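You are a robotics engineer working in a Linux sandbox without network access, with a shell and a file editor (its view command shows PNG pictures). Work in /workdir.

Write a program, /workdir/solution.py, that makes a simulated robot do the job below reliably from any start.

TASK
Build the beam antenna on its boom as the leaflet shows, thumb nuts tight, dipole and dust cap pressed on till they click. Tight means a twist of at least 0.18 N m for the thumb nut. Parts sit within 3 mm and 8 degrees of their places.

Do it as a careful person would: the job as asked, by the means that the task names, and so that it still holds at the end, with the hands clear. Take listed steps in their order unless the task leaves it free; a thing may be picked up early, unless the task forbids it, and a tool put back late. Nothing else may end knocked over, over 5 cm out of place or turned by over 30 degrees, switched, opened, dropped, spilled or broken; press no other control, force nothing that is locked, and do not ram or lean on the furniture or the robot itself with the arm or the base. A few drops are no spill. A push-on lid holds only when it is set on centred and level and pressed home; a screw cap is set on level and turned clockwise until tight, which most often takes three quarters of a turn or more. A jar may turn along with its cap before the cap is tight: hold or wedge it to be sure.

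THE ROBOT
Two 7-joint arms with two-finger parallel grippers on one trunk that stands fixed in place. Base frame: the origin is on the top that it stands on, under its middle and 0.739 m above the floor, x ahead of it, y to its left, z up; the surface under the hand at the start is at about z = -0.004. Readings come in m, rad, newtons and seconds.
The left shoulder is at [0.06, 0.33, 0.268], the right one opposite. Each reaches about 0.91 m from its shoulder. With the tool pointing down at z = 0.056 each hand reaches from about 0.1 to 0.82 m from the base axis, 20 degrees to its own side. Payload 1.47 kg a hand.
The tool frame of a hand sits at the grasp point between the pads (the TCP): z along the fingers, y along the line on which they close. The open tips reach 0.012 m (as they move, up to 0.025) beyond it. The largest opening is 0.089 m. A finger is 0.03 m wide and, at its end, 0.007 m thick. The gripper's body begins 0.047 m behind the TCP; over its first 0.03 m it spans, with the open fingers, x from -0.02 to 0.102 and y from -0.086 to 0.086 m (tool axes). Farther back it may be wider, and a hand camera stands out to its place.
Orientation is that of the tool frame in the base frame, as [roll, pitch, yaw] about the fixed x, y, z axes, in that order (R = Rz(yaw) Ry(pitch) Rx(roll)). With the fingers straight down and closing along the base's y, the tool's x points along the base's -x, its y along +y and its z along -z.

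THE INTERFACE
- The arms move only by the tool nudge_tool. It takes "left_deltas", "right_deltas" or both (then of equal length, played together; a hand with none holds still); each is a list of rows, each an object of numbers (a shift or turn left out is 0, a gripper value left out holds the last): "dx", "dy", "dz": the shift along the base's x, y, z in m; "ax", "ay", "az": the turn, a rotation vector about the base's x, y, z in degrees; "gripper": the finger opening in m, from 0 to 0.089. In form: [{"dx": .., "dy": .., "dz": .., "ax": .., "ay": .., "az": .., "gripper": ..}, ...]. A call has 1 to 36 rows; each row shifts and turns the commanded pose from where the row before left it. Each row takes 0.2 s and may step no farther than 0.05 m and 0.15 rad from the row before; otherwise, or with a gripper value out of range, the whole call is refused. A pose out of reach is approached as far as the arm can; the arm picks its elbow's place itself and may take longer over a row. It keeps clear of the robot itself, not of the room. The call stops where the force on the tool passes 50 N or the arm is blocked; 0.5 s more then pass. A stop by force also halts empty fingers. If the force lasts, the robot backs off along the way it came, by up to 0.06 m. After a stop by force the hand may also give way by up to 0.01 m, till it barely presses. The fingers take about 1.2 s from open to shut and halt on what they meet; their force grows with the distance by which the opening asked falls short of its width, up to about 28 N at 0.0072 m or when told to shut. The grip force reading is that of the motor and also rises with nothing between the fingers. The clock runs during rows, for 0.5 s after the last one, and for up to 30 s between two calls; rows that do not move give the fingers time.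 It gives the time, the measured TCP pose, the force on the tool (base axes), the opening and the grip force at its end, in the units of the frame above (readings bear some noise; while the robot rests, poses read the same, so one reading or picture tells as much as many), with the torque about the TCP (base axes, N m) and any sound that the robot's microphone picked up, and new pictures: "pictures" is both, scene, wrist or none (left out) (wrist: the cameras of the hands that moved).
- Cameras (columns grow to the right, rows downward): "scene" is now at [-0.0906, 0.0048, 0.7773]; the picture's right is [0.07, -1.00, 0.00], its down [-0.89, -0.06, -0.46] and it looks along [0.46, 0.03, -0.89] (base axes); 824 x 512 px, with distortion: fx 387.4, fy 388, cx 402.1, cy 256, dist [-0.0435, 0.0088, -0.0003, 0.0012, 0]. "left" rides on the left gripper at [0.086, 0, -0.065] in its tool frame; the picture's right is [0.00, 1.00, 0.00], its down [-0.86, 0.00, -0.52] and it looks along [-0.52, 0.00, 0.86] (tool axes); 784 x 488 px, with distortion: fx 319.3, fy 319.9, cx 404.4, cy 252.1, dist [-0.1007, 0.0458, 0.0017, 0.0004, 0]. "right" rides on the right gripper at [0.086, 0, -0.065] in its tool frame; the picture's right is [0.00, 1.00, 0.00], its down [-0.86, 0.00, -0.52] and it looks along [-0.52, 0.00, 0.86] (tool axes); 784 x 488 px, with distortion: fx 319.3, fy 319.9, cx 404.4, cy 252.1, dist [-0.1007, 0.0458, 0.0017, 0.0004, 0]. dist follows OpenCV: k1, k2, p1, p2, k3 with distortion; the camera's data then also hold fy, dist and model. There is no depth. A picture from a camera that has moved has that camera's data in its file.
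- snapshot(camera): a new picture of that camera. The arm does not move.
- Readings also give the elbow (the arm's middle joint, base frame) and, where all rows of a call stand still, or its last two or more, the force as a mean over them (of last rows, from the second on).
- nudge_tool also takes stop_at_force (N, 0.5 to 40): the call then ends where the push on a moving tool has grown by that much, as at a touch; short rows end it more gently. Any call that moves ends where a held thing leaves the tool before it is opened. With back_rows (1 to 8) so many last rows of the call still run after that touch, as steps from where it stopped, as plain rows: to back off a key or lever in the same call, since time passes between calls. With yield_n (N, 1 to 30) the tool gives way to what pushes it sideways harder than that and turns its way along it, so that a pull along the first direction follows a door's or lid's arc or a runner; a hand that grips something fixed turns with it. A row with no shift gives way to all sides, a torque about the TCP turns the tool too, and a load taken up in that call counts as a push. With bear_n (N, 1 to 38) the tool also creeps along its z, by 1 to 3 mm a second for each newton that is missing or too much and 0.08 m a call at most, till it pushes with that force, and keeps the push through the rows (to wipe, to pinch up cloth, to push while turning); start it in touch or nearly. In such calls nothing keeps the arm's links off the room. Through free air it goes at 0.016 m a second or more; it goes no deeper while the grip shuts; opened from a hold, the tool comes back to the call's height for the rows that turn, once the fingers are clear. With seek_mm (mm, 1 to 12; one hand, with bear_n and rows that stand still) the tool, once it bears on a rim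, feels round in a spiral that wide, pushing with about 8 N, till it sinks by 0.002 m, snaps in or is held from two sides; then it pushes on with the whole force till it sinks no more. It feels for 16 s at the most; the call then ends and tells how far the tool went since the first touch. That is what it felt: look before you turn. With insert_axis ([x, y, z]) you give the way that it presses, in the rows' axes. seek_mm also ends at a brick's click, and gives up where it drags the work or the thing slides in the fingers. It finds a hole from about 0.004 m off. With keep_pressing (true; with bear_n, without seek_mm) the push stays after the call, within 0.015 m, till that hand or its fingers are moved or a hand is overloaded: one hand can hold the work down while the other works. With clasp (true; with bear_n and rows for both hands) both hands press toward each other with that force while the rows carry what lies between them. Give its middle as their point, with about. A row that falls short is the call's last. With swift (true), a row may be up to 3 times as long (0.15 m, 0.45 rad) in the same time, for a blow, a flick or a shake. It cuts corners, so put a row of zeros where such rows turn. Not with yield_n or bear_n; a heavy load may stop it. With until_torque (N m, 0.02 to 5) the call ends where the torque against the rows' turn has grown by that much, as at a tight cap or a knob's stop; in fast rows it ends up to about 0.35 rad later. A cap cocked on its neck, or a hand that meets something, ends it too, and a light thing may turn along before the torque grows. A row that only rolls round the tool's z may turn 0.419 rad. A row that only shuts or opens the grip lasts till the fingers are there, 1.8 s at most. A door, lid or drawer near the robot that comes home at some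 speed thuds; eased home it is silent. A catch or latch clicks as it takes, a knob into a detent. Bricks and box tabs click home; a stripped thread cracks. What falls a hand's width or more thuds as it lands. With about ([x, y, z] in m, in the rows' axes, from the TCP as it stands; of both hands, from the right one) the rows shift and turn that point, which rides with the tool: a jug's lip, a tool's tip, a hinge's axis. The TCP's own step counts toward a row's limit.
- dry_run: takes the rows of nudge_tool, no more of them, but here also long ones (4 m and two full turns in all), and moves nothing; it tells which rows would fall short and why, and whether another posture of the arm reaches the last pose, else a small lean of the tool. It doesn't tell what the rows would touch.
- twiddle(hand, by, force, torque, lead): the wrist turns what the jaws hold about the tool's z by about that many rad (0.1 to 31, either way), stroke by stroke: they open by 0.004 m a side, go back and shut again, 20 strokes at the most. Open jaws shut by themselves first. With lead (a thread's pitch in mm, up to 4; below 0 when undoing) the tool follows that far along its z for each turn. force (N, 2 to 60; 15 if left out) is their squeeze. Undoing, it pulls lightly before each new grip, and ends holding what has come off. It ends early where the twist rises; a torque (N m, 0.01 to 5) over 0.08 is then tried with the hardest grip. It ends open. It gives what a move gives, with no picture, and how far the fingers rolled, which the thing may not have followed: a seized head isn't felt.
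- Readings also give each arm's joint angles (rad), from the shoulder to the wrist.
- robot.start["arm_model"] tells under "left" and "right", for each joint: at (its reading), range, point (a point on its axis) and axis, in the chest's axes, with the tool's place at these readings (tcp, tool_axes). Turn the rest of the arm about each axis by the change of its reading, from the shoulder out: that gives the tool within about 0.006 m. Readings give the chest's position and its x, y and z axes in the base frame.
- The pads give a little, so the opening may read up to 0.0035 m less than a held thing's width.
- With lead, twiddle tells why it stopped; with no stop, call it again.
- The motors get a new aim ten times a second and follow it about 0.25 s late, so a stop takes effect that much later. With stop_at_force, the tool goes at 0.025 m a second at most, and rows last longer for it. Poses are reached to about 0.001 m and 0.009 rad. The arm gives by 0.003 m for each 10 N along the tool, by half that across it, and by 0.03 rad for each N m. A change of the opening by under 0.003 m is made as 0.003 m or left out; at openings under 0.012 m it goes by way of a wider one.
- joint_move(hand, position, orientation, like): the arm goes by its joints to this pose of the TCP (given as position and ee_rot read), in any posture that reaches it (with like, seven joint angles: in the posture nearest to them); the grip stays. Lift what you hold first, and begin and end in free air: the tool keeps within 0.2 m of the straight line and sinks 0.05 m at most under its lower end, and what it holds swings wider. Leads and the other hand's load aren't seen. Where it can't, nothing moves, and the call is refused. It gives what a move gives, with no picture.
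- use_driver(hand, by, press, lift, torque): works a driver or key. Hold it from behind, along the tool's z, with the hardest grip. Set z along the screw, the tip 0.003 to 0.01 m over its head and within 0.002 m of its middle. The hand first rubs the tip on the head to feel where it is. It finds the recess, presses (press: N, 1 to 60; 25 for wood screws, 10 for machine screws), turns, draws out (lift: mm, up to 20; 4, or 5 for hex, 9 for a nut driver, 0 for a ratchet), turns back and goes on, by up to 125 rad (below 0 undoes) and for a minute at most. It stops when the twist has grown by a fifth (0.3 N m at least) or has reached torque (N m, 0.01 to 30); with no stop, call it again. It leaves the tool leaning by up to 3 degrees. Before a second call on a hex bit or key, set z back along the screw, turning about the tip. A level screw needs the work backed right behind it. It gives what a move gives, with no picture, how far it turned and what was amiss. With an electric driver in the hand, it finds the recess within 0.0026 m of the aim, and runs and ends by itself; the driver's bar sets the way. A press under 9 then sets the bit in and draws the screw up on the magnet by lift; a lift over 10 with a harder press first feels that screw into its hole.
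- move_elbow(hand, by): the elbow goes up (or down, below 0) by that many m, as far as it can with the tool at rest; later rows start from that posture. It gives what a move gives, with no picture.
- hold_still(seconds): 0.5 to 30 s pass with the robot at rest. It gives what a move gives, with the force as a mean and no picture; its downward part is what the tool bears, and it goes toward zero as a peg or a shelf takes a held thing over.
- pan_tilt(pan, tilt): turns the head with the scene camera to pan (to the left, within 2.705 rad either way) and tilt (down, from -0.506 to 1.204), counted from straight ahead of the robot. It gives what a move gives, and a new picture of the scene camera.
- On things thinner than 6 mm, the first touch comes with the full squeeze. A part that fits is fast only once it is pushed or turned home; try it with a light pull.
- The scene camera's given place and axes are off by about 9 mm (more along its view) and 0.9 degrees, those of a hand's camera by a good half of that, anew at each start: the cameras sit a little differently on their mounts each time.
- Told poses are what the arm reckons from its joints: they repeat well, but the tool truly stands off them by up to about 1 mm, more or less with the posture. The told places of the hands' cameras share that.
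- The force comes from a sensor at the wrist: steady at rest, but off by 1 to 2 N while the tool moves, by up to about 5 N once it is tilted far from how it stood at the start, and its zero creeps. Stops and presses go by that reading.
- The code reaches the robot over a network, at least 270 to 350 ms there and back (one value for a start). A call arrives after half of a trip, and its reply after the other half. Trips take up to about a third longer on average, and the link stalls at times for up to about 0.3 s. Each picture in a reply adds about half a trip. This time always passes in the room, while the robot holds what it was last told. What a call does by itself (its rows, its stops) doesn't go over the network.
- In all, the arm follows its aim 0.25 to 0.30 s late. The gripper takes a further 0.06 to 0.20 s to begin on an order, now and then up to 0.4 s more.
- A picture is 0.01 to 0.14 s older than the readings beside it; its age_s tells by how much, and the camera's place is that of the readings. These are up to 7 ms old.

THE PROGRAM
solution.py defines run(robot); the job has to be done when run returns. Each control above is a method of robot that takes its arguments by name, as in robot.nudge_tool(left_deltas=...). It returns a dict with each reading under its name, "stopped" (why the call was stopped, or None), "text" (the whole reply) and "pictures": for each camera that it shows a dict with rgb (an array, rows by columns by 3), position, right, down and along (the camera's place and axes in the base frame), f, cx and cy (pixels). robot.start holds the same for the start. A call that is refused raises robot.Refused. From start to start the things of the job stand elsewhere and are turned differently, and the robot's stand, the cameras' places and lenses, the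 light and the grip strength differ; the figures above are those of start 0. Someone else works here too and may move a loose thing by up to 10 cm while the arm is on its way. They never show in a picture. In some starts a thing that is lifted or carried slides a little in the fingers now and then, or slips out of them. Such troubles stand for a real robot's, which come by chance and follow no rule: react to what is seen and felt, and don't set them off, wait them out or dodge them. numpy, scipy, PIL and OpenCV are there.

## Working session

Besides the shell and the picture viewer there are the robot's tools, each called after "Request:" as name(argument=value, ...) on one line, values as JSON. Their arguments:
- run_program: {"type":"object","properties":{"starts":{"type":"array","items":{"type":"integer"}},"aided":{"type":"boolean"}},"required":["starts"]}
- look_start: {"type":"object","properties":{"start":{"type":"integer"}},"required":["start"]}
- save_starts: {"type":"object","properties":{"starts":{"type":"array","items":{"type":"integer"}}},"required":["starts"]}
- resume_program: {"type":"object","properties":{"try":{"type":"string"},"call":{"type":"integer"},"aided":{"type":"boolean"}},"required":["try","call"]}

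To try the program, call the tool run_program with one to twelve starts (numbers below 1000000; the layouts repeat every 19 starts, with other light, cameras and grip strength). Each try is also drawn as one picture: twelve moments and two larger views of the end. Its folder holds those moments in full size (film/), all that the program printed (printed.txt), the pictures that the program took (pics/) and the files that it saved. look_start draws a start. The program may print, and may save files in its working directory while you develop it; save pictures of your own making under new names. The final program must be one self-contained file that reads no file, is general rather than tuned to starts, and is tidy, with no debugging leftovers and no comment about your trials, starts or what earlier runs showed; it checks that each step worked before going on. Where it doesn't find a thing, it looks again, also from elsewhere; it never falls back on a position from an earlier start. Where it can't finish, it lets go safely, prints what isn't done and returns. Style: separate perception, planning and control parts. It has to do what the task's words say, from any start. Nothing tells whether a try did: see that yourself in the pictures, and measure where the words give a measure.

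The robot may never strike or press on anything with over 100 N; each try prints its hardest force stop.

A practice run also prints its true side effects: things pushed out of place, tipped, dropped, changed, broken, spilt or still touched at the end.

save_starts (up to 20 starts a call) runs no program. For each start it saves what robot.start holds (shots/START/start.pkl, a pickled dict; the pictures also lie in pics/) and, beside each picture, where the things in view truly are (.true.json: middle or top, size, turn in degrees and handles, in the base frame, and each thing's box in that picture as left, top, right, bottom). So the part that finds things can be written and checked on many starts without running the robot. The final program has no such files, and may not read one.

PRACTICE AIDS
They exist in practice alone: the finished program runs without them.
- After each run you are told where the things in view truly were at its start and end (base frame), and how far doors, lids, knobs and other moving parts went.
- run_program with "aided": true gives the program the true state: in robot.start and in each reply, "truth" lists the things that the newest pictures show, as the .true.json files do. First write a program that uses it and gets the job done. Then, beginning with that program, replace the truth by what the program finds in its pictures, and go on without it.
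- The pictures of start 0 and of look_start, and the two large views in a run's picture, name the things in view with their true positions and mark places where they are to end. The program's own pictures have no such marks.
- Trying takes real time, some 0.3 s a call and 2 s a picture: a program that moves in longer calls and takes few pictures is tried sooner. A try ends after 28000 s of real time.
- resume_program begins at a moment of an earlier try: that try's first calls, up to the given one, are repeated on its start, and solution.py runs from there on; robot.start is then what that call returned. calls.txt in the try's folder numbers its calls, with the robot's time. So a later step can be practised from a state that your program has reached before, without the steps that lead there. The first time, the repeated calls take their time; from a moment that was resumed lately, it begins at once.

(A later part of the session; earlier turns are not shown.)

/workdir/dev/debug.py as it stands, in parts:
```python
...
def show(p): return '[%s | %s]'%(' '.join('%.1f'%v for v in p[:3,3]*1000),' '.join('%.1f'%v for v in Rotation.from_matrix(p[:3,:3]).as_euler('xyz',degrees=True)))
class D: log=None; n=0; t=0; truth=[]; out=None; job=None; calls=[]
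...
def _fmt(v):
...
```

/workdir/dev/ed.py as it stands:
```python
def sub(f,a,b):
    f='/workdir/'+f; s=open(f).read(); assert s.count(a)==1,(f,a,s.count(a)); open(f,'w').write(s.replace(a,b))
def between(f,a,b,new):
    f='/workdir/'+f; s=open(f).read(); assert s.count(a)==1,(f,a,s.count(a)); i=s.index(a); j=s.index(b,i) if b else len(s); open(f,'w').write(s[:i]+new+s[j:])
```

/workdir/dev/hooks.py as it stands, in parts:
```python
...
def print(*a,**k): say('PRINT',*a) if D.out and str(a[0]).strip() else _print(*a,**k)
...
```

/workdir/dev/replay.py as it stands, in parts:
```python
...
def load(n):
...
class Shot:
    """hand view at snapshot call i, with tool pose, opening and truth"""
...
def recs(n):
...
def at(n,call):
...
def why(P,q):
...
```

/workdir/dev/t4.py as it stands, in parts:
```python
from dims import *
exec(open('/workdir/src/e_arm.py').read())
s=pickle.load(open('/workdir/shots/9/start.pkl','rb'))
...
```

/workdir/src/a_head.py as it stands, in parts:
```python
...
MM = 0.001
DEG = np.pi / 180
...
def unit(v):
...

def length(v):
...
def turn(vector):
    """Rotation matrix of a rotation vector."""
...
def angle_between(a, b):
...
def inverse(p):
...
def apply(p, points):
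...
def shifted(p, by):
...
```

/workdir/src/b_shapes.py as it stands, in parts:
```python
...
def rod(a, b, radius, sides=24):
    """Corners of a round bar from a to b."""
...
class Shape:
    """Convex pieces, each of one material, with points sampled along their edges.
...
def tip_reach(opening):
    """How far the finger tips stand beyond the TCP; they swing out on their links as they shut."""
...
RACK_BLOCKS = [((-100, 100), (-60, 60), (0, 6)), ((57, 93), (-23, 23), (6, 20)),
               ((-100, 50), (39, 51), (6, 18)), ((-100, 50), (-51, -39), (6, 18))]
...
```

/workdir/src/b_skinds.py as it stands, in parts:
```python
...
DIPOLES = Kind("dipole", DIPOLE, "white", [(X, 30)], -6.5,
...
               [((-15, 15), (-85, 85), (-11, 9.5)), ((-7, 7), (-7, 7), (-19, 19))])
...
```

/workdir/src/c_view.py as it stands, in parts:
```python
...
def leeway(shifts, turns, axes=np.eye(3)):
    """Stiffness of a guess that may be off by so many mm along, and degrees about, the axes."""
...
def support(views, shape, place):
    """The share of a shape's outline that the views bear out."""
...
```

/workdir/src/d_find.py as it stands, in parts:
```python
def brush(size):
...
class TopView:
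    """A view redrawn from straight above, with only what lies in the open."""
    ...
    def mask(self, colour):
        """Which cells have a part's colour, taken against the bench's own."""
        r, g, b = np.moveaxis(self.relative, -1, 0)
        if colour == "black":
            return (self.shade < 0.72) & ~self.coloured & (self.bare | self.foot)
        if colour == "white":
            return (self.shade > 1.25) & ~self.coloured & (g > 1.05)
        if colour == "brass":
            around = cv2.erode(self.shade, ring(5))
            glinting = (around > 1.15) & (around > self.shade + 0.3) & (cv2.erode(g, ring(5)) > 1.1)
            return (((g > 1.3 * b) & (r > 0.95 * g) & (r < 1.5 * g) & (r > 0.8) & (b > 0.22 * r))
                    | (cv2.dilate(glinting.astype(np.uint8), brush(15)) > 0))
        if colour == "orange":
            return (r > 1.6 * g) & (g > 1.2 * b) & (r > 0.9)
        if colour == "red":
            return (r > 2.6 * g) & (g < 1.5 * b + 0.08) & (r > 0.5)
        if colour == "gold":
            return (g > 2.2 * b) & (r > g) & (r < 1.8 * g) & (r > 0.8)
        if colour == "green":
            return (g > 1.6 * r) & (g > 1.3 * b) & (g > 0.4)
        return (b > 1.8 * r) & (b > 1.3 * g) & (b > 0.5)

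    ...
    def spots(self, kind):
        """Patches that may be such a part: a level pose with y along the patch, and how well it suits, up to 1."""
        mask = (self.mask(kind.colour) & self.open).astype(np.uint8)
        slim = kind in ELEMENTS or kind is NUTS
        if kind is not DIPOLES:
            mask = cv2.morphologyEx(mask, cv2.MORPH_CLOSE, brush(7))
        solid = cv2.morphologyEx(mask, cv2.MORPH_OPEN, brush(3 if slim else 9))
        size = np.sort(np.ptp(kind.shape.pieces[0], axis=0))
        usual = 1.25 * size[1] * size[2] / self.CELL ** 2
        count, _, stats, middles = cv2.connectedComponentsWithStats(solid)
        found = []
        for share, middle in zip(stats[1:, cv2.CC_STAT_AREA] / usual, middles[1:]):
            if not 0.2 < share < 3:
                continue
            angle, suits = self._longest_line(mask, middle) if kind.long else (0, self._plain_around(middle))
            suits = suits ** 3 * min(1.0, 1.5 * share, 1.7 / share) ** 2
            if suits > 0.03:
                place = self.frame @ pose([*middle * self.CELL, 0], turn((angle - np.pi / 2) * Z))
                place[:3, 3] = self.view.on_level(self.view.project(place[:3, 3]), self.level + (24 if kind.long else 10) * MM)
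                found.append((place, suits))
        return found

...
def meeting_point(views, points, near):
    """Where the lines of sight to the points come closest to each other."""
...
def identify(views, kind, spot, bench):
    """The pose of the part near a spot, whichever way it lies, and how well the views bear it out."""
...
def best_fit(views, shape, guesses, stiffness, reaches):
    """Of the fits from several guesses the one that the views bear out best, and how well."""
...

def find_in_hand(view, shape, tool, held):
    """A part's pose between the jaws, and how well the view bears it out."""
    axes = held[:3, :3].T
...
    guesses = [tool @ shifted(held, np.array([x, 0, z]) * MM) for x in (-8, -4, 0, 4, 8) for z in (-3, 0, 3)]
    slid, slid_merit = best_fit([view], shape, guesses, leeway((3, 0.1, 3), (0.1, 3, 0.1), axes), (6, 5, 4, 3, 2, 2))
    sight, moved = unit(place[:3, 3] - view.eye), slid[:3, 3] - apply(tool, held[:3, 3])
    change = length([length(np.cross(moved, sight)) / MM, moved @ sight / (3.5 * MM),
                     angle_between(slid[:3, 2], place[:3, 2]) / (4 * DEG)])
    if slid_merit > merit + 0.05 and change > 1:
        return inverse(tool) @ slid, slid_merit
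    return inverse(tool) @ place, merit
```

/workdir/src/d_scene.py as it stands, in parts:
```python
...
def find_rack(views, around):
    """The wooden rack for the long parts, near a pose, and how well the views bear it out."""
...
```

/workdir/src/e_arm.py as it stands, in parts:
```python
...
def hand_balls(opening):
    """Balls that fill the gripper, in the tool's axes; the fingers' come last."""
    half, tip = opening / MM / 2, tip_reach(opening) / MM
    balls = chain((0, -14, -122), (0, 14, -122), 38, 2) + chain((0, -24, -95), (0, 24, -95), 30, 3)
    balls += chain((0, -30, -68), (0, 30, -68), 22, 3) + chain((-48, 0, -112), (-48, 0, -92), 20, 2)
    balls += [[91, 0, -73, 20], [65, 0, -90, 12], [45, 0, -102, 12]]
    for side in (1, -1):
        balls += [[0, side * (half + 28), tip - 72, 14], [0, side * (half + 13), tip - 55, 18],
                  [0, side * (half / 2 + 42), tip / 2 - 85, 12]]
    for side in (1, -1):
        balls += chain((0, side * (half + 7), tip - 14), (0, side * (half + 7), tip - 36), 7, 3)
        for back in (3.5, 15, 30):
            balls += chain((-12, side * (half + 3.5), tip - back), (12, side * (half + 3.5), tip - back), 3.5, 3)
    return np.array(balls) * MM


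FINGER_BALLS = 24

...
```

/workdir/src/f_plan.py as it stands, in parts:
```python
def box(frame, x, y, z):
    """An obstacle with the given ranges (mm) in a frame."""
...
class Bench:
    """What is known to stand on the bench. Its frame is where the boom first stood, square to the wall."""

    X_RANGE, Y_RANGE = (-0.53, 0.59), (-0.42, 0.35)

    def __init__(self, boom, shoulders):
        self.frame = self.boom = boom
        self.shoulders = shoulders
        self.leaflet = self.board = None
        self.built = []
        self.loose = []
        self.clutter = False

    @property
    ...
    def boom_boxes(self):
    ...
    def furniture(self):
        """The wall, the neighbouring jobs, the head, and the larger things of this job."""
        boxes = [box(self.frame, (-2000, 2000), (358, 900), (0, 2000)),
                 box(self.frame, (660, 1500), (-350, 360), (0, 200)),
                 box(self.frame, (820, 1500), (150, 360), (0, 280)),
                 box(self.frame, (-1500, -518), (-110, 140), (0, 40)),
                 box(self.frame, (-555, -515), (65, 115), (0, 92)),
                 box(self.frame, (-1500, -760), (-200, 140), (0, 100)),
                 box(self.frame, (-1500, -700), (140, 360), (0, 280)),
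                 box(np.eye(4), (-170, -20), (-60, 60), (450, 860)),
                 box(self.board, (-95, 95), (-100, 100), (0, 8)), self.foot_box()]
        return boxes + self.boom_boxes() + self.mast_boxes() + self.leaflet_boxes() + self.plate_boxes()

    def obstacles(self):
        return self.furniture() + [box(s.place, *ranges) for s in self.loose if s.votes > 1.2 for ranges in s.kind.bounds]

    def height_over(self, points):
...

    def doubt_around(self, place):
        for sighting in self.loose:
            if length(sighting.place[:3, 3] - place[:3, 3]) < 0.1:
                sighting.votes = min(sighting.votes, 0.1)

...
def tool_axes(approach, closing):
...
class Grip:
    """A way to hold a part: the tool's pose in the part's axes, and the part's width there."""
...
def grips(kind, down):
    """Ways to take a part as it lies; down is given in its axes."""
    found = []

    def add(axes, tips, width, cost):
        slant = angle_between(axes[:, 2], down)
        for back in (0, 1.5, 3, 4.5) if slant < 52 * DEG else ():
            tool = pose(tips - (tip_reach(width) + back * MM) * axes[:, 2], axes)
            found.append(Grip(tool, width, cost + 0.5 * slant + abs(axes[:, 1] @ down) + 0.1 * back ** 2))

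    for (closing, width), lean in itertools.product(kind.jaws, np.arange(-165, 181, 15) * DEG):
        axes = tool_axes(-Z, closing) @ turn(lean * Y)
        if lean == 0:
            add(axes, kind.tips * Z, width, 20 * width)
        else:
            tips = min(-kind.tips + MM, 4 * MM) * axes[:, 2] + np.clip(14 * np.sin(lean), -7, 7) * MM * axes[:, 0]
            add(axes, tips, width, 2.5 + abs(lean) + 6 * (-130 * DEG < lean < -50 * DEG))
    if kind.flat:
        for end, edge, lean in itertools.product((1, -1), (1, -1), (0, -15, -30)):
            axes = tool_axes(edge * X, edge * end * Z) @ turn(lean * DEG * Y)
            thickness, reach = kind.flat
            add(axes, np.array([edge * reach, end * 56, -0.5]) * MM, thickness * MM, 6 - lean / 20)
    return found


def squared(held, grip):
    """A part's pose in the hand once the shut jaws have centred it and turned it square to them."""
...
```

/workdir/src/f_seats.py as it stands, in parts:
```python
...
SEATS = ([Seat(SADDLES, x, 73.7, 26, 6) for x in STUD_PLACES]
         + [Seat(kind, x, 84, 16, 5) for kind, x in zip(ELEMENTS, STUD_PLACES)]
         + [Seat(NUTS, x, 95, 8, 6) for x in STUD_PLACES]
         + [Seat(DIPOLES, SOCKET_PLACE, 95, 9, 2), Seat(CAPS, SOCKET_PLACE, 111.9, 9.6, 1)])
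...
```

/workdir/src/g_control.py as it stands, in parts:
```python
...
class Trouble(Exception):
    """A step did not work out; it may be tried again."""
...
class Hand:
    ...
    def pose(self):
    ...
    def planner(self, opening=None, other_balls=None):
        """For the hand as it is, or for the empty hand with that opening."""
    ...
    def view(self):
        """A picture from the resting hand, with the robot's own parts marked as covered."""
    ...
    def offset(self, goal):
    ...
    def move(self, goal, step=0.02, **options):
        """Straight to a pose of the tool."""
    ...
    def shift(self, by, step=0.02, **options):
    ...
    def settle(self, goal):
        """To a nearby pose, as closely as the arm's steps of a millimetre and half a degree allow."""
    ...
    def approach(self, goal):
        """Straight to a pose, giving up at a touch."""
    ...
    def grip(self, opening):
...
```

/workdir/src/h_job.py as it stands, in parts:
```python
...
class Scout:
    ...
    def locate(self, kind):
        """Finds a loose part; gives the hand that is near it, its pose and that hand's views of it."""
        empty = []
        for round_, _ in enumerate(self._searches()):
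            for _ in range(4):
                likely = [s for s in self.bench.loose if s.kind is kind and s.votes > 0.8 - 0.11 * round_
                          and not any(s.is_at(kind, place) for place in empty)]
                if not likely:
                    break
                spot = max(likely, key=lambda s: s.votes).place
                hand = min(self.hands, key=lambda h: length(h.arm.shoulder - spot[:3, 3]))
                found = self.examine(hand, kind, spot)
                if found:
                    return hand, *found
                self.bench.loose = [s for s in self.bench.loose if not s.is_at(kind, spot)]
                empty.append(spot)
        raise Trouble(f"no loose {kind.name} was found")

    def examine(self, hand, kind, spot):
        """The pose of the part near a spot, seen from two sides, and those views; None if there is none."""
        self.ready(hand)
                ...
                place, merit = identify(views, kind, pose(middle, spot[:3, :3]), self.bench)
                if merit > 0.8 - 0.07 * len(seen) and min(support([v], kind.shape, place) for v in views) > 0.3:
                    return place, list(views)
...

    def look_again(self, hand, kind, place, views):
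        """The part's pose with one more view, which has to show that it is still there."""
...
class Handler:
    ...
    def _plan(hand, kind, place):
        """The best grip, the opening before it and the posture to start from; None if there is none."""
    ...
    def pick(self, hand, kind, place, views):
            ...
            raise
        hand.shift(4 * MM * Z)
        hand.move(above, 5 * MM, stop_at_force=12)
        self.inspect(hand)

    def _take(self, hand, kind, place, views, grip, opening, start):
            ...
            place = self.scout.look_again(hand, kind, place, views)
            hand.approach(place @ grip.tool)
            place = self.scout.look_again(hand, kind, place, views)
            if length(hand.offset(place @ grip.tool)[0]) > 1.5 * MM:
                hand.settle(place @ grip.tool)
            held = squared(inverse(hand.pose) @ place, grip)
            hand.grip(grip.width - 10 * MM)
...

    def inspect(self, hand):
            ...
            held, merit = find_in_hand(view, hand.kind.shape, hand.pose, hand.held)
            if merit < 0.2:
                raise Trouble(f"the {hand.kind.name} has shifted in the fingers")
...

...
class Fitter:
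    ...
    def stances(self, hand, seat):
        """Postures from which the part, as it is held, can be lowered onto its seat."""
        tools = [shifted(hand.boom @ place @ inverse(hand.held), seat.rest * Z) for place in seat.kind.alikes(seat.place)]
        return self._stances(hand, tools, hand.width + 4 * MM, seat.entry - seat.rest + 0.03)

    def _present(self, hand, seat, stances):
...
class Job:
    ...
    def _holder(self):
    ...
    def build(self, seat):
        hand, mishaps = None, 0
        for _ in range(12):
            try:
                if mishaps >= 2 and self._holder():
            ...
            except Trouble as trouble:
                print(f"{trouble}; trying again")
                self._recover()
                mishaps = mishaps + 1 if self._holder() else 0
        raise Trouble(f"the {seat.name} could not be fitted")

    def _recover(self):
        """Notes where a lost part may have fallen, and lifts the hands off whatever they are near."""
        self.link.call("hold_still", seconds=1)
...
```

View /workdir/pics/v.png

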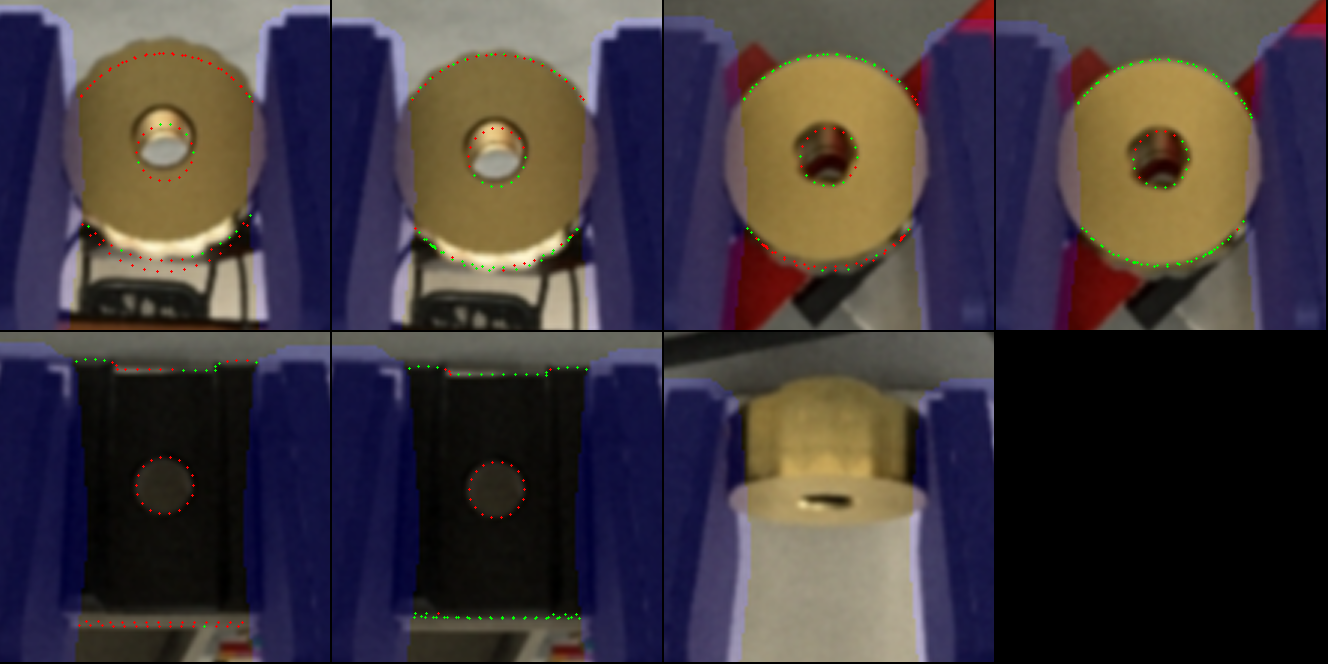

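```bash
cd /workdir && python - <<'E'
import sys; sys.path.insert(0,'dev')
from ed import *
between('src/d_find.py','def find_in_hand(',None,'''def find_in_hand(view, shape, tool, held):
    """A part's pose between the jaws, and how well the view bears it out; a slide has to show clearly."""
    axes = held[:3, :3].T
    place, merit = best_fit([view], shape, [tool @ held], leeway(0.1, 0.1, axes), (3, 2, 2))
    sight = unit(place[:3, 3] - view.eye)
    guesses = [tool @ shifted(held, np.array([x, 0, z]) * MM) for x in (-8, -4, 0, 4, 8) for z in (-3, 0, 3)]
    for swing, gain in ((0.2, 0.05), (5, 0.2)):
        slid, slid_merit = best_fit([view], shape, guesses, leeway((3, 0.1, 3), (0.1, swing, 0.1), axes), (6, 5, 4, 3, 2, 2))
        moved = slid[:3, 3] - apply(tool, held[:3, 3])
        change = length([length(np.cross(moved, sight)) / MM, moved @ sight / (3.5 * MM),
                         angle_between(slid[:3, 2], place[:3, 2]) / (4 * DEG)])
        if slid_merit > merit + gain and change > 1:
            place, merit = slid, slid_merit
        if merit > 0.5:
            break
    return inverse(tool) @ place, merit
''')
sub('src/e_arm.py','''tip - back), 3.5, 3)
''','''tip - back), 3.5, 3)
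        balls += [[x, side * (half + y), tip - 1, 1] for x in (-14, 14) for y in (1, 6.5)]
''')
sub('src/e_arm.py','FINGER_BALLS = 24','FINGER_BALLS = 32')
sub('src/f_plan.py','''    def add(axes, tips, width, cost):
        slant = angle_between(axes[:, 2], down)
        for back in (0, 1.5, 3, 4.5) if slant < 52 * DEG else ():
            tool = pose(tips - (tip_reach(width) + back * MM) * axes[:, 2], axes)
            found.append(Grip(tool, width, cost + 0.5 * slant + abs(axes[:, 1] @ down) + 0.1 * back ** 2))
''','''    def add(axes, tips, width, cost, give=4.5):
        slant = angle_between(axes[:, 2], down)
        for shallow in np.linspace(0, 1, 4) if slant < 52 * DEG else ():
            tool = pose(tips - (tip_reach(width) + shallow * give * MM) * axes[:, 2], axes)
            found.append(Grip(tool, width, cost + 0.5 * slant + abs(axes[:, 1] @ down) + 2 * shallow ** 2))
''')
between('src/f_plan.py','''        for end, edge, lean in''','    return found','''        thickness, reach = kind.flat
        for end, edge, lean, out in itertools.product((1, -1), (1, -1), (0, -15, -30), (56, 66, 48)):
            axes = tool_axes(edge * X, edge * end * Z) @ turn(lean * DEG * Y)
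            tips = np.array([edge * reach, end * out, 0]) * MM
            add(axes, tips, thickness * MM, 6 - lean / 20 + abs(out - 58) / 10, reach + 2)
''')
sub('src/f_plan.py','''        self.leaflet = self.board = None
''','''        self.leaflet = self.board = self.rack = None
''')
sub('src/f_plan.py','''        self.loose = []
''','''        self.loose = []
        self.bumps = []
''')
sub('src/f_plan.py','''        return boxes + self.boom_boxes() + self.mast''','''        boxes += [box(self.rack, *ranges) for ranges in RACK_BLOCKS if self.rack is not None]
        return boxes + self.boom_boxes() + self.mast''')
sub('src/f_plan.py','''        return self.furniture() + [box(s.place, *ranges) for s in self.loose if s.votes > 1.2 for ranges in s.kind.bounds]
''','''        parts = [box(s.place, *ranges) for s in self.loose if s.votes > 1.2 for ranges in s.kind.bounds]
        return self.furniture() + parts + self.bumps
''')
sub('src/f_plan.py','''    def doubt_around(self, place):
''','''    def note_bump(self, tool, opening):
        """Something unseen lies under one of the finger tips."""
        half, tip = opening / MM / 2, tip_reach(opening) / MM
        self.bumps += [box(tool, (-12, 12), (side * (half + 1), side * (half + 7)), (tip, tip + 6)) for side in (1, -1)]

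    def doubt_around(self, place):
        self.bumps = []
''')
sub('src/f_plan.py','X_RANGE, Y_RANGE = (-0.53, 0.59)','X_RANGE, Y_RANGE = (-0.53, 0.66)')
sub('src/d_find.py','''            if suits > 0.03:
''','''            if middle[0] > mask.shape[1] - 0.07 / self.CELL:
                suits *= 0.2
            if suits > 0.03:
''')
sub('src/d_find.py','cv2.MORPH_CLOSE, brush(7))','cv2.MORPH_CLOSE, brush(13 if kind is CAPS else 7))')
sub('src/d_find.py','(g > 1.2 * b) & (r > 0.9)','(g > 1.2 * b) & (r > 0.6)')
sub('src/h_job.py','if merit > 0.8 - 0.07 * len(seen) and min(support([v], kind.shape, place) for v in views) > 0.3:','''least = min(support([view], kind.shape, place) for view in views)
                if merit > max(0.75 - 0.06 * len(seen), 0.48) and least > 0.3:''')
sub('src/h_job.py','''                if found:
                    return hand, *found
''','''                if found:
                    self._note_rack(spot, found[1])
                    return hand, *found
''')
sub('src/h_job.py','''    def examine(self''','''    def _note_rack(self, spot, views):
        around = self.bench.frame @ pose([-0.35, 0, 0], turn(10 * DEG * Z))
        if length(spot[:3, 3] - around[:3, 3]) < 0.3:
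            rack, merit = find_rack(views, around)
            if merit > 0.28:
                self.bench.rack = rack

    def examine(self''')
between('src/h_job.py','''            hand.approach(place @ grip.tool)
''','''            held = squared''','''            if hand.move(place @ grip.tool, 5 * MM, stop_at_force=4)["stopped"]:
                self.bench.note_bump(hand.pose, opening)
                raise Trouble(f"the fingers met something beside the {kind.name}")
            hand.settle(place @ grip.tool)
            place = self.scout.look_again(hand, kind, place, views)
            if length(hand.offset(place @ grip.tool)[0]) > 1.5 * MM:
                hand.settle(place @ grip.tool)
''')
sub('src/h_job.py','''        hand.shift(4 * MM * Z)
''','''        self.bench.bumps = []
        hand.shift(4 * MM * Z)
''')
sub('src/h_job.py','if merit < 0.2:','if merit < 0.15:')
sub('src/h_job.py','''        """Postures from which the part, as it is held, can be lowered onto its seat."""
''','''        """Postures from which the part, as it is held, can be lowered onto its seat."""
        if angle_between(hand.held[:3, 2], -Z) > 38 * DEG:
            return []
''')
sub('src/h_job.py','''        for _ in range(4):
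            hand = self._holder()''','''        for _ in range(5):
            hand = self._holder()''')
sub('src/h_job.py','''        hand, mishaps = None, 0
        for _ in range(12):
''','''        hand, mishaps, troubles = None, 0, []
        for _ in range(14):
''')
sub('src/h_job.py','''                print(f"{trouble}; trying again")
                self._recover()
''','''                self._recover()
                troubles.append(str(trouble))
                if troubles.count(troubles[-1]) > 4:
                    raise
                print(f"{trouble}; trying again")
''')
E
cat > /tmp/a.py <<'E'
import sys; sys.path.insert(0,'/workdir/dev')
from replay import *
for n,c in (('018_start3',180),('018_start4',234),('018_start8',268)):
    j=at(n,c); b=j.scout.bench; L=load(n); S=[i for i,l in enumerate(L) if l[0]=='snapshot' and i<=c][-2:]; V=[Shot(n,i,L) for i in S]; D.truth=V[-1].truth
    sp=[max(TopView(s.view,b).spots(CAPS),key=lambda x:x[1]) for s in V]; print([x[1] for x in sp]); views=[s.view for s in V]
    spot=pose(meeting_point(views,[x[0][:3,3] for x in sp],sp[1][0][:3,3]))
    p,m=lib.identify(views,CAPS,spot,b)
    p=p if p[2,2]<0 else p@pose(axes=turn(np.pi*X))
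    print([(r,round(float(support(views,Shape([(rod(-6.8*Z,6.8*Z,10.35,48),'orange')],[(-6.8*Z,-Z,r,'black')]),p)),2)) for r in (6.2,6.6,7,7.4,7.8)])
for s in (1,3,4,5,8,17):
    n='018_start%d'%s; r=[r for r in recs(n) if r[1]=='identify' and r[0]<68][-1]; j=at(n,r[0]); L=load(n); b=j.scout.bench
    b.loose=[]; b.built=SEATS[:12]; j.scout._note_rack(r[5],[Shot(n,i,L).view for i in r[3]]); t=time.time()
    p=j.handler._plan(j.hands[0],DIPOLES,r[5]); print(s,b.rack is not None and show(b.rack),p and (lib._fmt(p[0]),show(p[0].tool),p[1]),'%.1fs'%(time.time()-t))
j=at('018_start17',807); h=j.hands[1]; j.scout.bench.loose=[]; print(why(h.planner(),h.posture),show(h.pose),show(j.scout.bench.board),[x for x in load('018_start17')[807][2]['truth'] if 'board' in x['name']])
E
python /tmp/a.py
```

```text
[np.float32(1.0), np.float32(1.0)]
161    0 identify dust cap [473.8 -302.3 2.6 | -180.0 -0.0 -2.1] 0.94 
[(6.2, 0.68), (6.6, 0.76), (7, 0.89), (7.4, 0.95), (7.8, 0.85)]
[np.float32(1.0), np.float32(1.0)]
161    0 identify dust cap [623.4 -290.5 7.0 | -180.0 -0.0 6.4] 0.94 
[(6.2, 0.68), (6.6, 0.75), (7, 0.88), (7.4, 0.95), (7.8, 0.87)]
[np.float32(1.0), np.float32(1.0)]
250    0 identify dust cap [581.4 -462.0 4.7 | -180.0 -0.0 -3.3] 0.94 
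[(6.2, 0.68), (6.6, 0.75), (7, 0.88), (7.4, 0.94), (7.8, 0.87)]
1 [374.9 379.7 -3.6 | -0.0 0.0 -91.3] ('grip(w4 lean90 c7.0)', '[13.9 48.0 0.0 | -90.0 0.0 90.0]', 0.02) 0.3s
3 [234.4 388.0 -6.0 | 0.0 -0.0 -60.1] ('grip(w4 lean90 c6.2)', '[13.9 56.0 0.0 | -90.0 0.0 90.0]', 0.02) 0.1s
4 [295.8 339.2 -1.1 | 0.0 0.0 -51.4] ('grip(w4 lean90 c6.2)', '[-13.9 -56.0 0.0 | -90.0 0.0 -90.0]', 0.02) 0.2s
5 [364.1 307.7 -9.7 | -0.0 0.0 -94.7] ('grip(w4 lean90 c6.2)', '[-13.9 56.0 0.0 | 90.0 0.0 90.0]', 0.02) 0.1s
8 [369.5 462.1 -3.9 | -0.0 -0.0 -90.3] ('grip(w4 lean90 c7.2)', '[-22.5 56.0 0.0 | 90.0 0.0 90.0]', 0.02) 0.1s
17 [325.6 368.0 -7.8 | -0.0 -0.0 -88.7] ('grip(w4 lean90 c7.3)', '[-17.2 63.6 0.0 | 90.0 0.0 75.0]', 0.02) 0.1s
obst 8 [ 0.32 -0.32 -0.  ] ball 89 link 7 gap 0.2 [185.4 -368.3 27.7 | 179.9 -45.0 -134.2] [318.3 -321.7 -7.5 | -0.0 -0.0 -102.0] [{'name': 'parts board', 'centre': [0.319, -0.319, -0.003], 'size': [0.19, 0.2, 0.008], 'yaw': -102.0, 'tilt': 0, 'foot_top_z': [-0.007, 0.001]}]
```

```bash
cd /workdir; ls; wc -l src/*.py; cat dev/build.sh; cat src/a_head.py src/b_shapes.py src/b_skinds.py
```

```text
dev
pics
runs
shots
solution.py
src
start0
truths.txt
    96 src/a_head.py
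   221 src/b_shapes.py
    39 src/b_skinds.py
   199 src/c_view.py
   174 src/d_find.py
    35 src/d_scene.py
   113 src/e_arm.py
   394 src/f_plan.py
    40 src/f_seats.py
   186 src/g_control.py
   601 src/h_job.py
  2098 total
#!/bin/bash
# build.sh [final | experiment-file]
cd /workdir
if [ "$1" = final ]; then cat src/*.py > solution.py; else
{ echo "import os; os.environ['OMP_NUM_THREADS']=os.environ['OPENBLAS_NUM_THREADS']='1'"; cat src/*.py; sed -e '/^exec(HOOKS)/{r dev/hooks.py' -e 'd}' dev/debug.py; [ -n "$1" ] && cat dev/$1.py; } > solution.py; fi
python -m py_compile solution.py && rm -rf __pycache__ && wc -l solution.py
"""Builds the beam antenna: saddles, elements, thumb nuts, dipole and dust cap.

Parts of this file: geometry, shapes, perception, planning, control, the job.
Lengths are in metres, angles in radians, and poses are 4 x 4 matrices.
"""
import contextlib
import itertools

import cv2
import numpy as np
from scipy.spatial import ConvexHull
from scipy.spatial.transform import Rotation

# ======================================================================
# Geometry
# ======================================================================

MM = 0.001
DEG = np.pi / 180
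X, Y, Z = np.eye(3)


def unit(v):
    v = np.asarray(v, float)
    return v / np.maximum(np.linalg.norm(v, axis=-1, keepdims=True), 1e-12)


def length(v):
    return np.linalg.norm(v, axis=-1)


def turn(vector):
    """Rotation matrix of a rotation vector."""
    return Rotation.from_rotvec(vector).as_matrix()


def turn_vector(matrix):
    return Rotation.from_matrix(matrix).as_rotvec()


def angle_between(a, b):
    return np.arccos(np.clip((unit(a) * unit(b)).sum(-1), -1, 1))


def align(a, b):
    """The shortest rotation that takes direction a to direction b."""
    axis = np.cross(a, b)
    if length(axis) < 1e-9:
        axis = np.cross(a, [0.6, 0.48, 0.64])
    return turn(unit(axis) * angle_between(a, b))


def pose(place=(0, 0, 0), axes=np.eye(3)):
    matrix = np.eye(4)
    matrix[:3, :3], matrix[:3, 3] = axes, place
    return matrix


def inverse(p):
    return pose(-p[:3, :3].T @ p[:3, 3], p[:3, :3].T)


def apply(p, points):
    return np.asarray(points) @ p[:3, :3].T + p[:3, 3]


def shifted(p, by):
    return pose(p[:3, 3] + by, p[:3, :3])


def stepped(p, step):
    """The pose after a shift and a turn, both given in its own axes."""
    return p @ pose(step[:3], turn(step[3:]))


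def step_between(a, b):
    d = inverse(a) @ b
    return np.r_[d[:3, 3], turn_vector(d[:3, :3])]


def levelled(p):
    """The pose with the axis that is nearest to upright set exactly so."""
    axis = p[:3, np.abs(p[2, :3]).argmax()]
    return pose(p[:3, 3], align(axis * np.sign(axis[2]), Z) @ p[:3, :3])


def heading(v):
    return np.arctan2(v[1], v[0])


def bearing(angle):
    return np.array([np.cos(angle), np.sin(angle), 0.0])


def wrap(angle):
    return (angle + np.pi) % (2 * np.pi) - np.pi


# ======================================================================
# Shapes: what the things look like (measures in mm)
# ======================================================================

# Weights of red, green and blue that are higher on a material than around it.
TINTS = {
    "black": (-0.33, -0.34, -0.33),
    "white": (0.33, 0.34, 0.33),
    "brass": (0.6, 0.5, -0.95),
    "wood": (1.2, -0.2, -1.0),
    "orange": (0.9, -0.5, -0.4),
    "red": (0.8, -1.1, 0.3),
    "gold": (0.3, 0.7, -1.0),
    "green": (-1.0, 1.1, -0.1),
    "blue": (-0.9, -0.1, 1.0),
}


def block(x, y, z, rounding=0.0):
    """Corners of a block with the given ranges, its edges rounded."""
    corners = np.array(list(itertools.product(x, y, z)), float)
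    if not rounding:
        return corners
    out = np.sign(corners - corners.mean(0))
    cuts = 0.586 * rounding * (1 - np.eye(3))
    return (corners[:, None] - out[:, None] * cuts).reshape(-1, 3)


def rod(a, b, radius, sides=24):
    """Corners of a round bar from a to b."""
    angles = np.arange(sides) * 2 * np.pi / sides
    ring = np.c_[np.cos(angles), np.sin(angles), 0 * angles] @ align(Z, np.subtract(b, a)).T
    return np.r_[a + radius * ring, b + radius * ring]


class Shape:
    """Convex pieces, each of one material, with points sampled along their edges.

    A piece without a material hides others but gives no edges. A disc is
    (middle, outward axis, radius, material): a round patch of that material,
    or, with a negative radius, a hole in it.
    With top_only, just the face that is turned up to the light gives edges.
    """

    def __init__(self, pieces, discs=(), spacing=1.5, top_only=False):
        self.top_only = top_only
        self.pieces = [np.asarray(corners, float) * MM for corners, _ in pieces]
        self.materials = [material for _, material in pieces]
        self.corners = np.concatenate(self.pieces)
        self.radius = length(self.corners).max()
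        hulls = [ConvexHull(p) for p in self.pieces]
        planes = [np.unique(h.equations.round(7), axis=0) for h in hulls]
        self.planes = np.concatenate(planes)
        self.first_plane = np.cumsum([0] + [len(p) for p in planes[:-1]])
        rows = []
        for hull, material in zip(hulls, self.materials):
            if material:
                rows += self._edge_rows(hull, TINTS[material], spacing * MM)
        rows = np.array(rows)
        outside = rows[:, :3] + 0.2 * MM * unit(rows[:, 6:9] + rows[:, 9:12])
        rows = list(rows[self.distance(outside) > 0])
        for middle, axis, radius, material in discs:
            count = round(2 * np.pi * abs(radius) / 1.2)
            for spoke in rod(np.zeros(3), axis, 1.0, count)[:count]:
                rows.append(np.r_[(middle + radius * spoke) * MM, np.cross(axis, spoke),
                                  axis, spoke, TINTS[material], 1])
        rows = np.array(rows)
        self.points, self.along, self.face_a, self.face_b, self.tint = np.split(rows[:, :15], 5, 1)
        self.on_disc = rows[:, 15] > 0
        tints = np.array([TINTS.get(m, (0, 0, 0)) for m in self.materials])
        self.alike = (self.tint[:, None] == tints).all(2)

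    @staticmethod
    def _edge_rows(hull, tint, spacing):
        rows = []
        for i, neighbours in enumerate(hull.neighbors):
            for k, j in enumerate(neighbours):
                face_a, face_b = hull.equations[[i, j], :3]
                if j > i and face_a @ face_b < 0.9999:
                    a, b = hull.points[np.delete(hull.simplices[i], k)]
                    count = round(length(b - a) / spacing)
                    rows += [np.r_[a + (b - a) * (n + 0.5) / count, unit(b - a), face_a, face_b, tint, 0]
                             for n in range(count)]
        return rows

    def distance(self, points):
        """About how far points lie outside the shape."""
        heights = points @ self.planes[:, :3].T + self.planes[:, 3]
        return np.maximum.reduceat(heights, self.first_plane, 1).min(1)

    def crossings(self, eye, points):
        """Where the lines from eye (0) through points (1) enter each piece; inf for a miss."""
        height = self.planes[:, :3] @ eye + self.planes[:, 3]
        slope = (points - eye) @ self.planes[:, :3].T
        at = -height / np.where(np.abs(slope) < 1e-12, 1e-12, slope)
        enter = np.maximum.reduceat(np.where(slope < 0, at, 0), self.first_plane, 1)
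        leave = np.minimum.reduceat(np.where(slope < 0, np.inf, at), self.first_plane, 1)
        return np.where(enter < leave, enter, np.inf)

    def outline(self, place, eye):
        """Numbers of the edge points on the outline seen from eye, and their outward directions."""
        if self.top_only:
            up_a, up_b = self.face_a @ place[2, :3] > 0.707, self.face_b @ place[2, :3] > 0.707
            index = np.flatnonzero(up_a | (up_b & ~self.on_disc))
            return index, np.where(up_a[:, None], self.face_b, self.face_a)[index]
        eye = apply(inverse(place), eye)
        sight = unit(eye - self.points)
        facing_a, facing_b = (self.face_a * sight).sum(1), (self.face_b * sight).sum(1)
        index = np.flatnonzero(np.where(self.on_disc, facing_a > 0.3, facing_a * facing_b < 0))
        out = unit(np.cross(self.along[index], sight[index]))
        disc = self.on_disc[index]
        away = self.face_b[index] + ~disc[:, None] * self.face_a[index]
        out *= np.sign((out * away).sum(1))[:, None]
        beside = self.points[index] + 0.5 * MM * np.where(disc[:, None], self.face_a[index], out)
        at = self.crossings(eye, beside)
        hidden = (at < 1).any(1)
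        blends = (np.isfinite(at) & self.alike[index]).any(1) & ~disc
        return index[~hidden & ~blends], out[~hidden & ~blends]


def tip_reach(opening):
    """How far the finger tips stand beyond the TCP; they swing out on their links as they shut."""
    return np.sqrt(0.055 ** 2 - (opening / 2 - 0.009) ** 2) - 0.0297


def prism(profile, axis, ends):
    """Corners of a flat profile drawn out along an axis."""
    return np.array([np.insert(p, axis, end) for p in np.array(profile, float) for end in ends])


def finger_plate(half_width, faces, root, tip, rounding):
    arc = np.linspace(0, np.pi / 2, 4)
    profile = [(side * (half_width - rounding + rounding * np.cos(a)), tip - rounding + rounding * np.sin(a))
               for side in (1, -1) for a in arc]
    return prism(profile + [(half_width, root), (-half_width, root)], 1, faces)


def finger_pieces(opening):
    """Both fingers in the tool's axes."""
    half, tip = opening / MM / 2, tip_reach(opening) / MM
    pieces = []
    for side in (1, -1):
        def faces(a, b):
            return side * (half + a), side * (half + b)
        pieces += [(finger_plate(14.8, faces(0, 3), tip - 42, tip - 1.6, 3.2), "black"),
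                   (finger_plate(15.1, faces(2.2, 7.45), tip - 44, tip, 3.2), "black"),
                   (finger_plate(8, faces(6, 13.7), tip - 44, tip - 7.6, 7), "black"),
                   (block((-12, 17), faces(-1, 22), (tip - 60, tip - 38)), None),
                   (block((-12, 12), faces(-1, 42), (tip - 80, tip - 50)), None)]
    return pieces


STUD_PLACES = (-163, -8, 77, 162)
STUD_TOP = 96
BOOM_TOP = 70
SOCKET_PLACE = -88
SOCKET_TOP = 84.3
ELEMENT_LENGTHS = {"red": 186, "gold": 160, "green": 153, "blue": 146}


def boom_shape():
    """x runs from the red end to the black end; the origin is under the middle, on the bench."""
    return Shape([(block((-186.4, 186.2), (-9.85, 9.85), (BOOM_TOP - 0.3, BOOM_TOP)), "white"),
                  (block((-186.4, 186.2), (-9.3, 9.3), (50, BOOM_TOP - 0.3)), None),
                  (block((-193.7, -186.4), (-10.5, 10.5), (49.5, 70.5)), "red"),
                  (block((186.2, 193.1), (-10.5, 10.5), (49.5, 70.5)), "black"),
                  (block((SOCKET_PLACE - 14.6, SOCKET_PLACE + 14.8), (-19.6, 19.6), (BOOM_TOP, SOCKET_TOP), 1), "black"),
                  (block((-112.5, 107), (-59.6, 59.6), (0, 14.9), 2), "black"),
                  (rod((-3, 0, 15), (-3, 0, 50), 12, 12), None)]
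                 + [(rod((x, 0, BOOM_TOP), (x, 0, STUD_TOP - 0.4), 2.8, 12), "white") for x in STUD_PLACES],
                 spacing=2.5)


def saddle_shape():
    """Two legs that straddle the boom, and above them a groove along y."""
    pieces = [(block((-11.92, 11.92), (-14.9, 14.9), (-2.8, 6.5)), "black")]
    for side in (1, -1):
        leg = [(10.5, -2), (10.5, -8), (12, -9.8), (13.9, -9.8), (14.8, -8.3), (14.8, -2)]
        rib = [(6.3, 6), (6.3, 8.9), (8.2, 10.35), (10.85, 10.35), (11.87, 9), (11.87, 6)]
        pieces += [(prism(np.array(leg) * (side, 1), 0, (-11.8, 11.8)), "black"),
                   (prism(np.array(rib) * (side, 1), 1, (-14.8, 14.8)), "black")]
    return Shape(pieces, [(6.5 * Z, Z, 3.5, "black"), (-2.8 * Z, -Z, 3.5, "black")])


def dipole_shape():
    """A box with the plug below, the connector above and the loop along y."""
    pieces = [(block((-14.85, 14.85), (-20, 20), (-10.7, 9), 2.9), "white"),
              (block((-5.9, 5.9), (-9.9, 9.9), (-19.3, -9), 1), "brass"),
              (rod(8.9 * Z, 19 * Z, 6.9), None)]
    for side in (1, -1):
        bend = [(10.5 * np.cos(a), side * (72.4 + 10.5 * np.sin(a)), -0.2) for a in np.linspace(0, np.pi, 5)]
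        path = np.array([(10.5, side * 19, -0.2)] + bend + [(-10.5, side * 19, -0.2)])
        pieces += [(rod(a, b, 1.8, 8), "white") for a, b in zip(path, path[1:])]
    return Shape(pieces, [(19.1 * Z, Z, 6, "white")], spacing=2.5)


def element_shape(colour):
    half = ELEMENT_LENGTHS[colour] / 2 - 0.2
    return Shape([(block((-5.75, 5.75), (-half, half), (-4, 4)), colour)],
                 [(4 * side * Z, side * Z, -3.55, colour) for side in (1, -1)], spacing=2, top_only=True)


def nut_shape():
    """A wheel with a collar below."""
    return Shape([(rod(-2.5 * Z, 7.1 * Z, 12.5, 48), "brass"), (rod(-6.8 * Z, -2.5 * Z, 6.4), "brass")],
                 [(7.1 * Z, Z, 12.4, "white"), (-2.5 * Z, -Z, 12.4, "white"),
                  (7.1 * Z, Z, 3.4, "black"), (-6.8 * Z, -Z, 3.4, "black")])


BOOM = boom_shape()
SADDLE = saddle_shape()
DIPOLE = dipole_shape()
NUT = nut_shape()
CAP = Shape([(rod(-6.8 * Z, 6.8 * Z, 10.35, 48), "orange")], [(-6.8 * Z, -Z, 7.5, "black")])
LEAFLET = Shape([(prism([(-96, 2), (-95, 1), (43, 264), (44, 263)], 0, (-210, 210)), "white")], spacing=8)
RACK_BLOCKS = [((-100, 100), (-60, 60), (0, 6)), ((57, 93), (-23, 23), (6, 20)),
               ((-100, 50), (39, 51), (6, 18)), ((-100, 50), (-51, -39), (6, 18))]
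RACK = Shape([(block(*ranges), "wood") for ranges in RACK_BLOCKS], spacing=5, top_only=True)
BOARD = Shape([(block((-95, 95), (-100, 100), (7.5, 8)), "white")], spacing=6)


class Kind:
    """A sort of part.

    jaws lists the part's axes along which it can be gripped, each with its width;
    tips is the height of the finger tips over the part's origin in a grip from above;
    rests are the ways it can lie; spins is how many turns about z look the same (0: all);
    flat is the thickness of a long part's ends, and how far past their middle the tips reach from the edge;
    bounds are the ranges of boxes that hold the part between them.
    """

    def __init__(self, name, shape, colour, jaws, tips, rests, spins, flat=None, bounds=None):
        self.name, self.shape, self.colour, self.spins, self.flat = name, shape, colour, spins, flat
        self.jaws = [(side * axis, width * MM) for axis, width in jaws for side in (1, -1)]
        self.tips = tips * MM
        self.rests = [turn(np.multiply(rest, DEG)) for rest in rests]
        self.bounds = bounds or [np.c_[shape.corners.min(0), shape.corners.max(0)] / MM]
        self.long = shape.radius > 0.05

    def alikes(self, place):
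        """The poses that cannot be told from this one."""
        count = self.spins or 24
        return [place @ pose(axes=turn(2 * np.pi * i / count * Z)) for i in range(count)]


def round_jaws(width):
    return [(bearing(a * DEG), width) for a in range(0, 180, 15)]


SADDLES = Kind("saddle", SADDLE, "black", [(X, 24), (Y, 30)], -1.5,
               [(0, 0, 0), (0, 90, 0), (90, 0, 0), (180, 0, 0), (18, 0, 0)], 2)
NUTS = Kind("thumb nut", NUT, "brass", round_jaws(26), -4, [(0, 0, 0), (180, 0, 0), (35, 0, 0), (90, 0, 0)], 0)
CAPS = Kind("dust cap", CAP, "orange", round_jaws(21), -3.5, [(0, 0, 0), (180, 0, 0), (30, 0, 0), (90, 0, 0)], 0)
DIPOLES = Kind("dipole", DIPOLE, "white", [(X, 30)], -6.5,
               [(0, a, 0) for a in (0, 90, -90, 40, -40, 135, -135, 180)], 2, (4, 11),
               [((-15, 15), (-85, 85), (-11, 9.5)), ((-7, 7), (-7, 7), (-19, 19))])
ELEMENTS = [Kind(colour + " element", element_shape(colour), colour, [(X, 12)], -2.5,
                 [(0, 0, 0), (0, 90, 0)], 2, (8, 3)) for colour in ELEMENT_LENGTHS]
```

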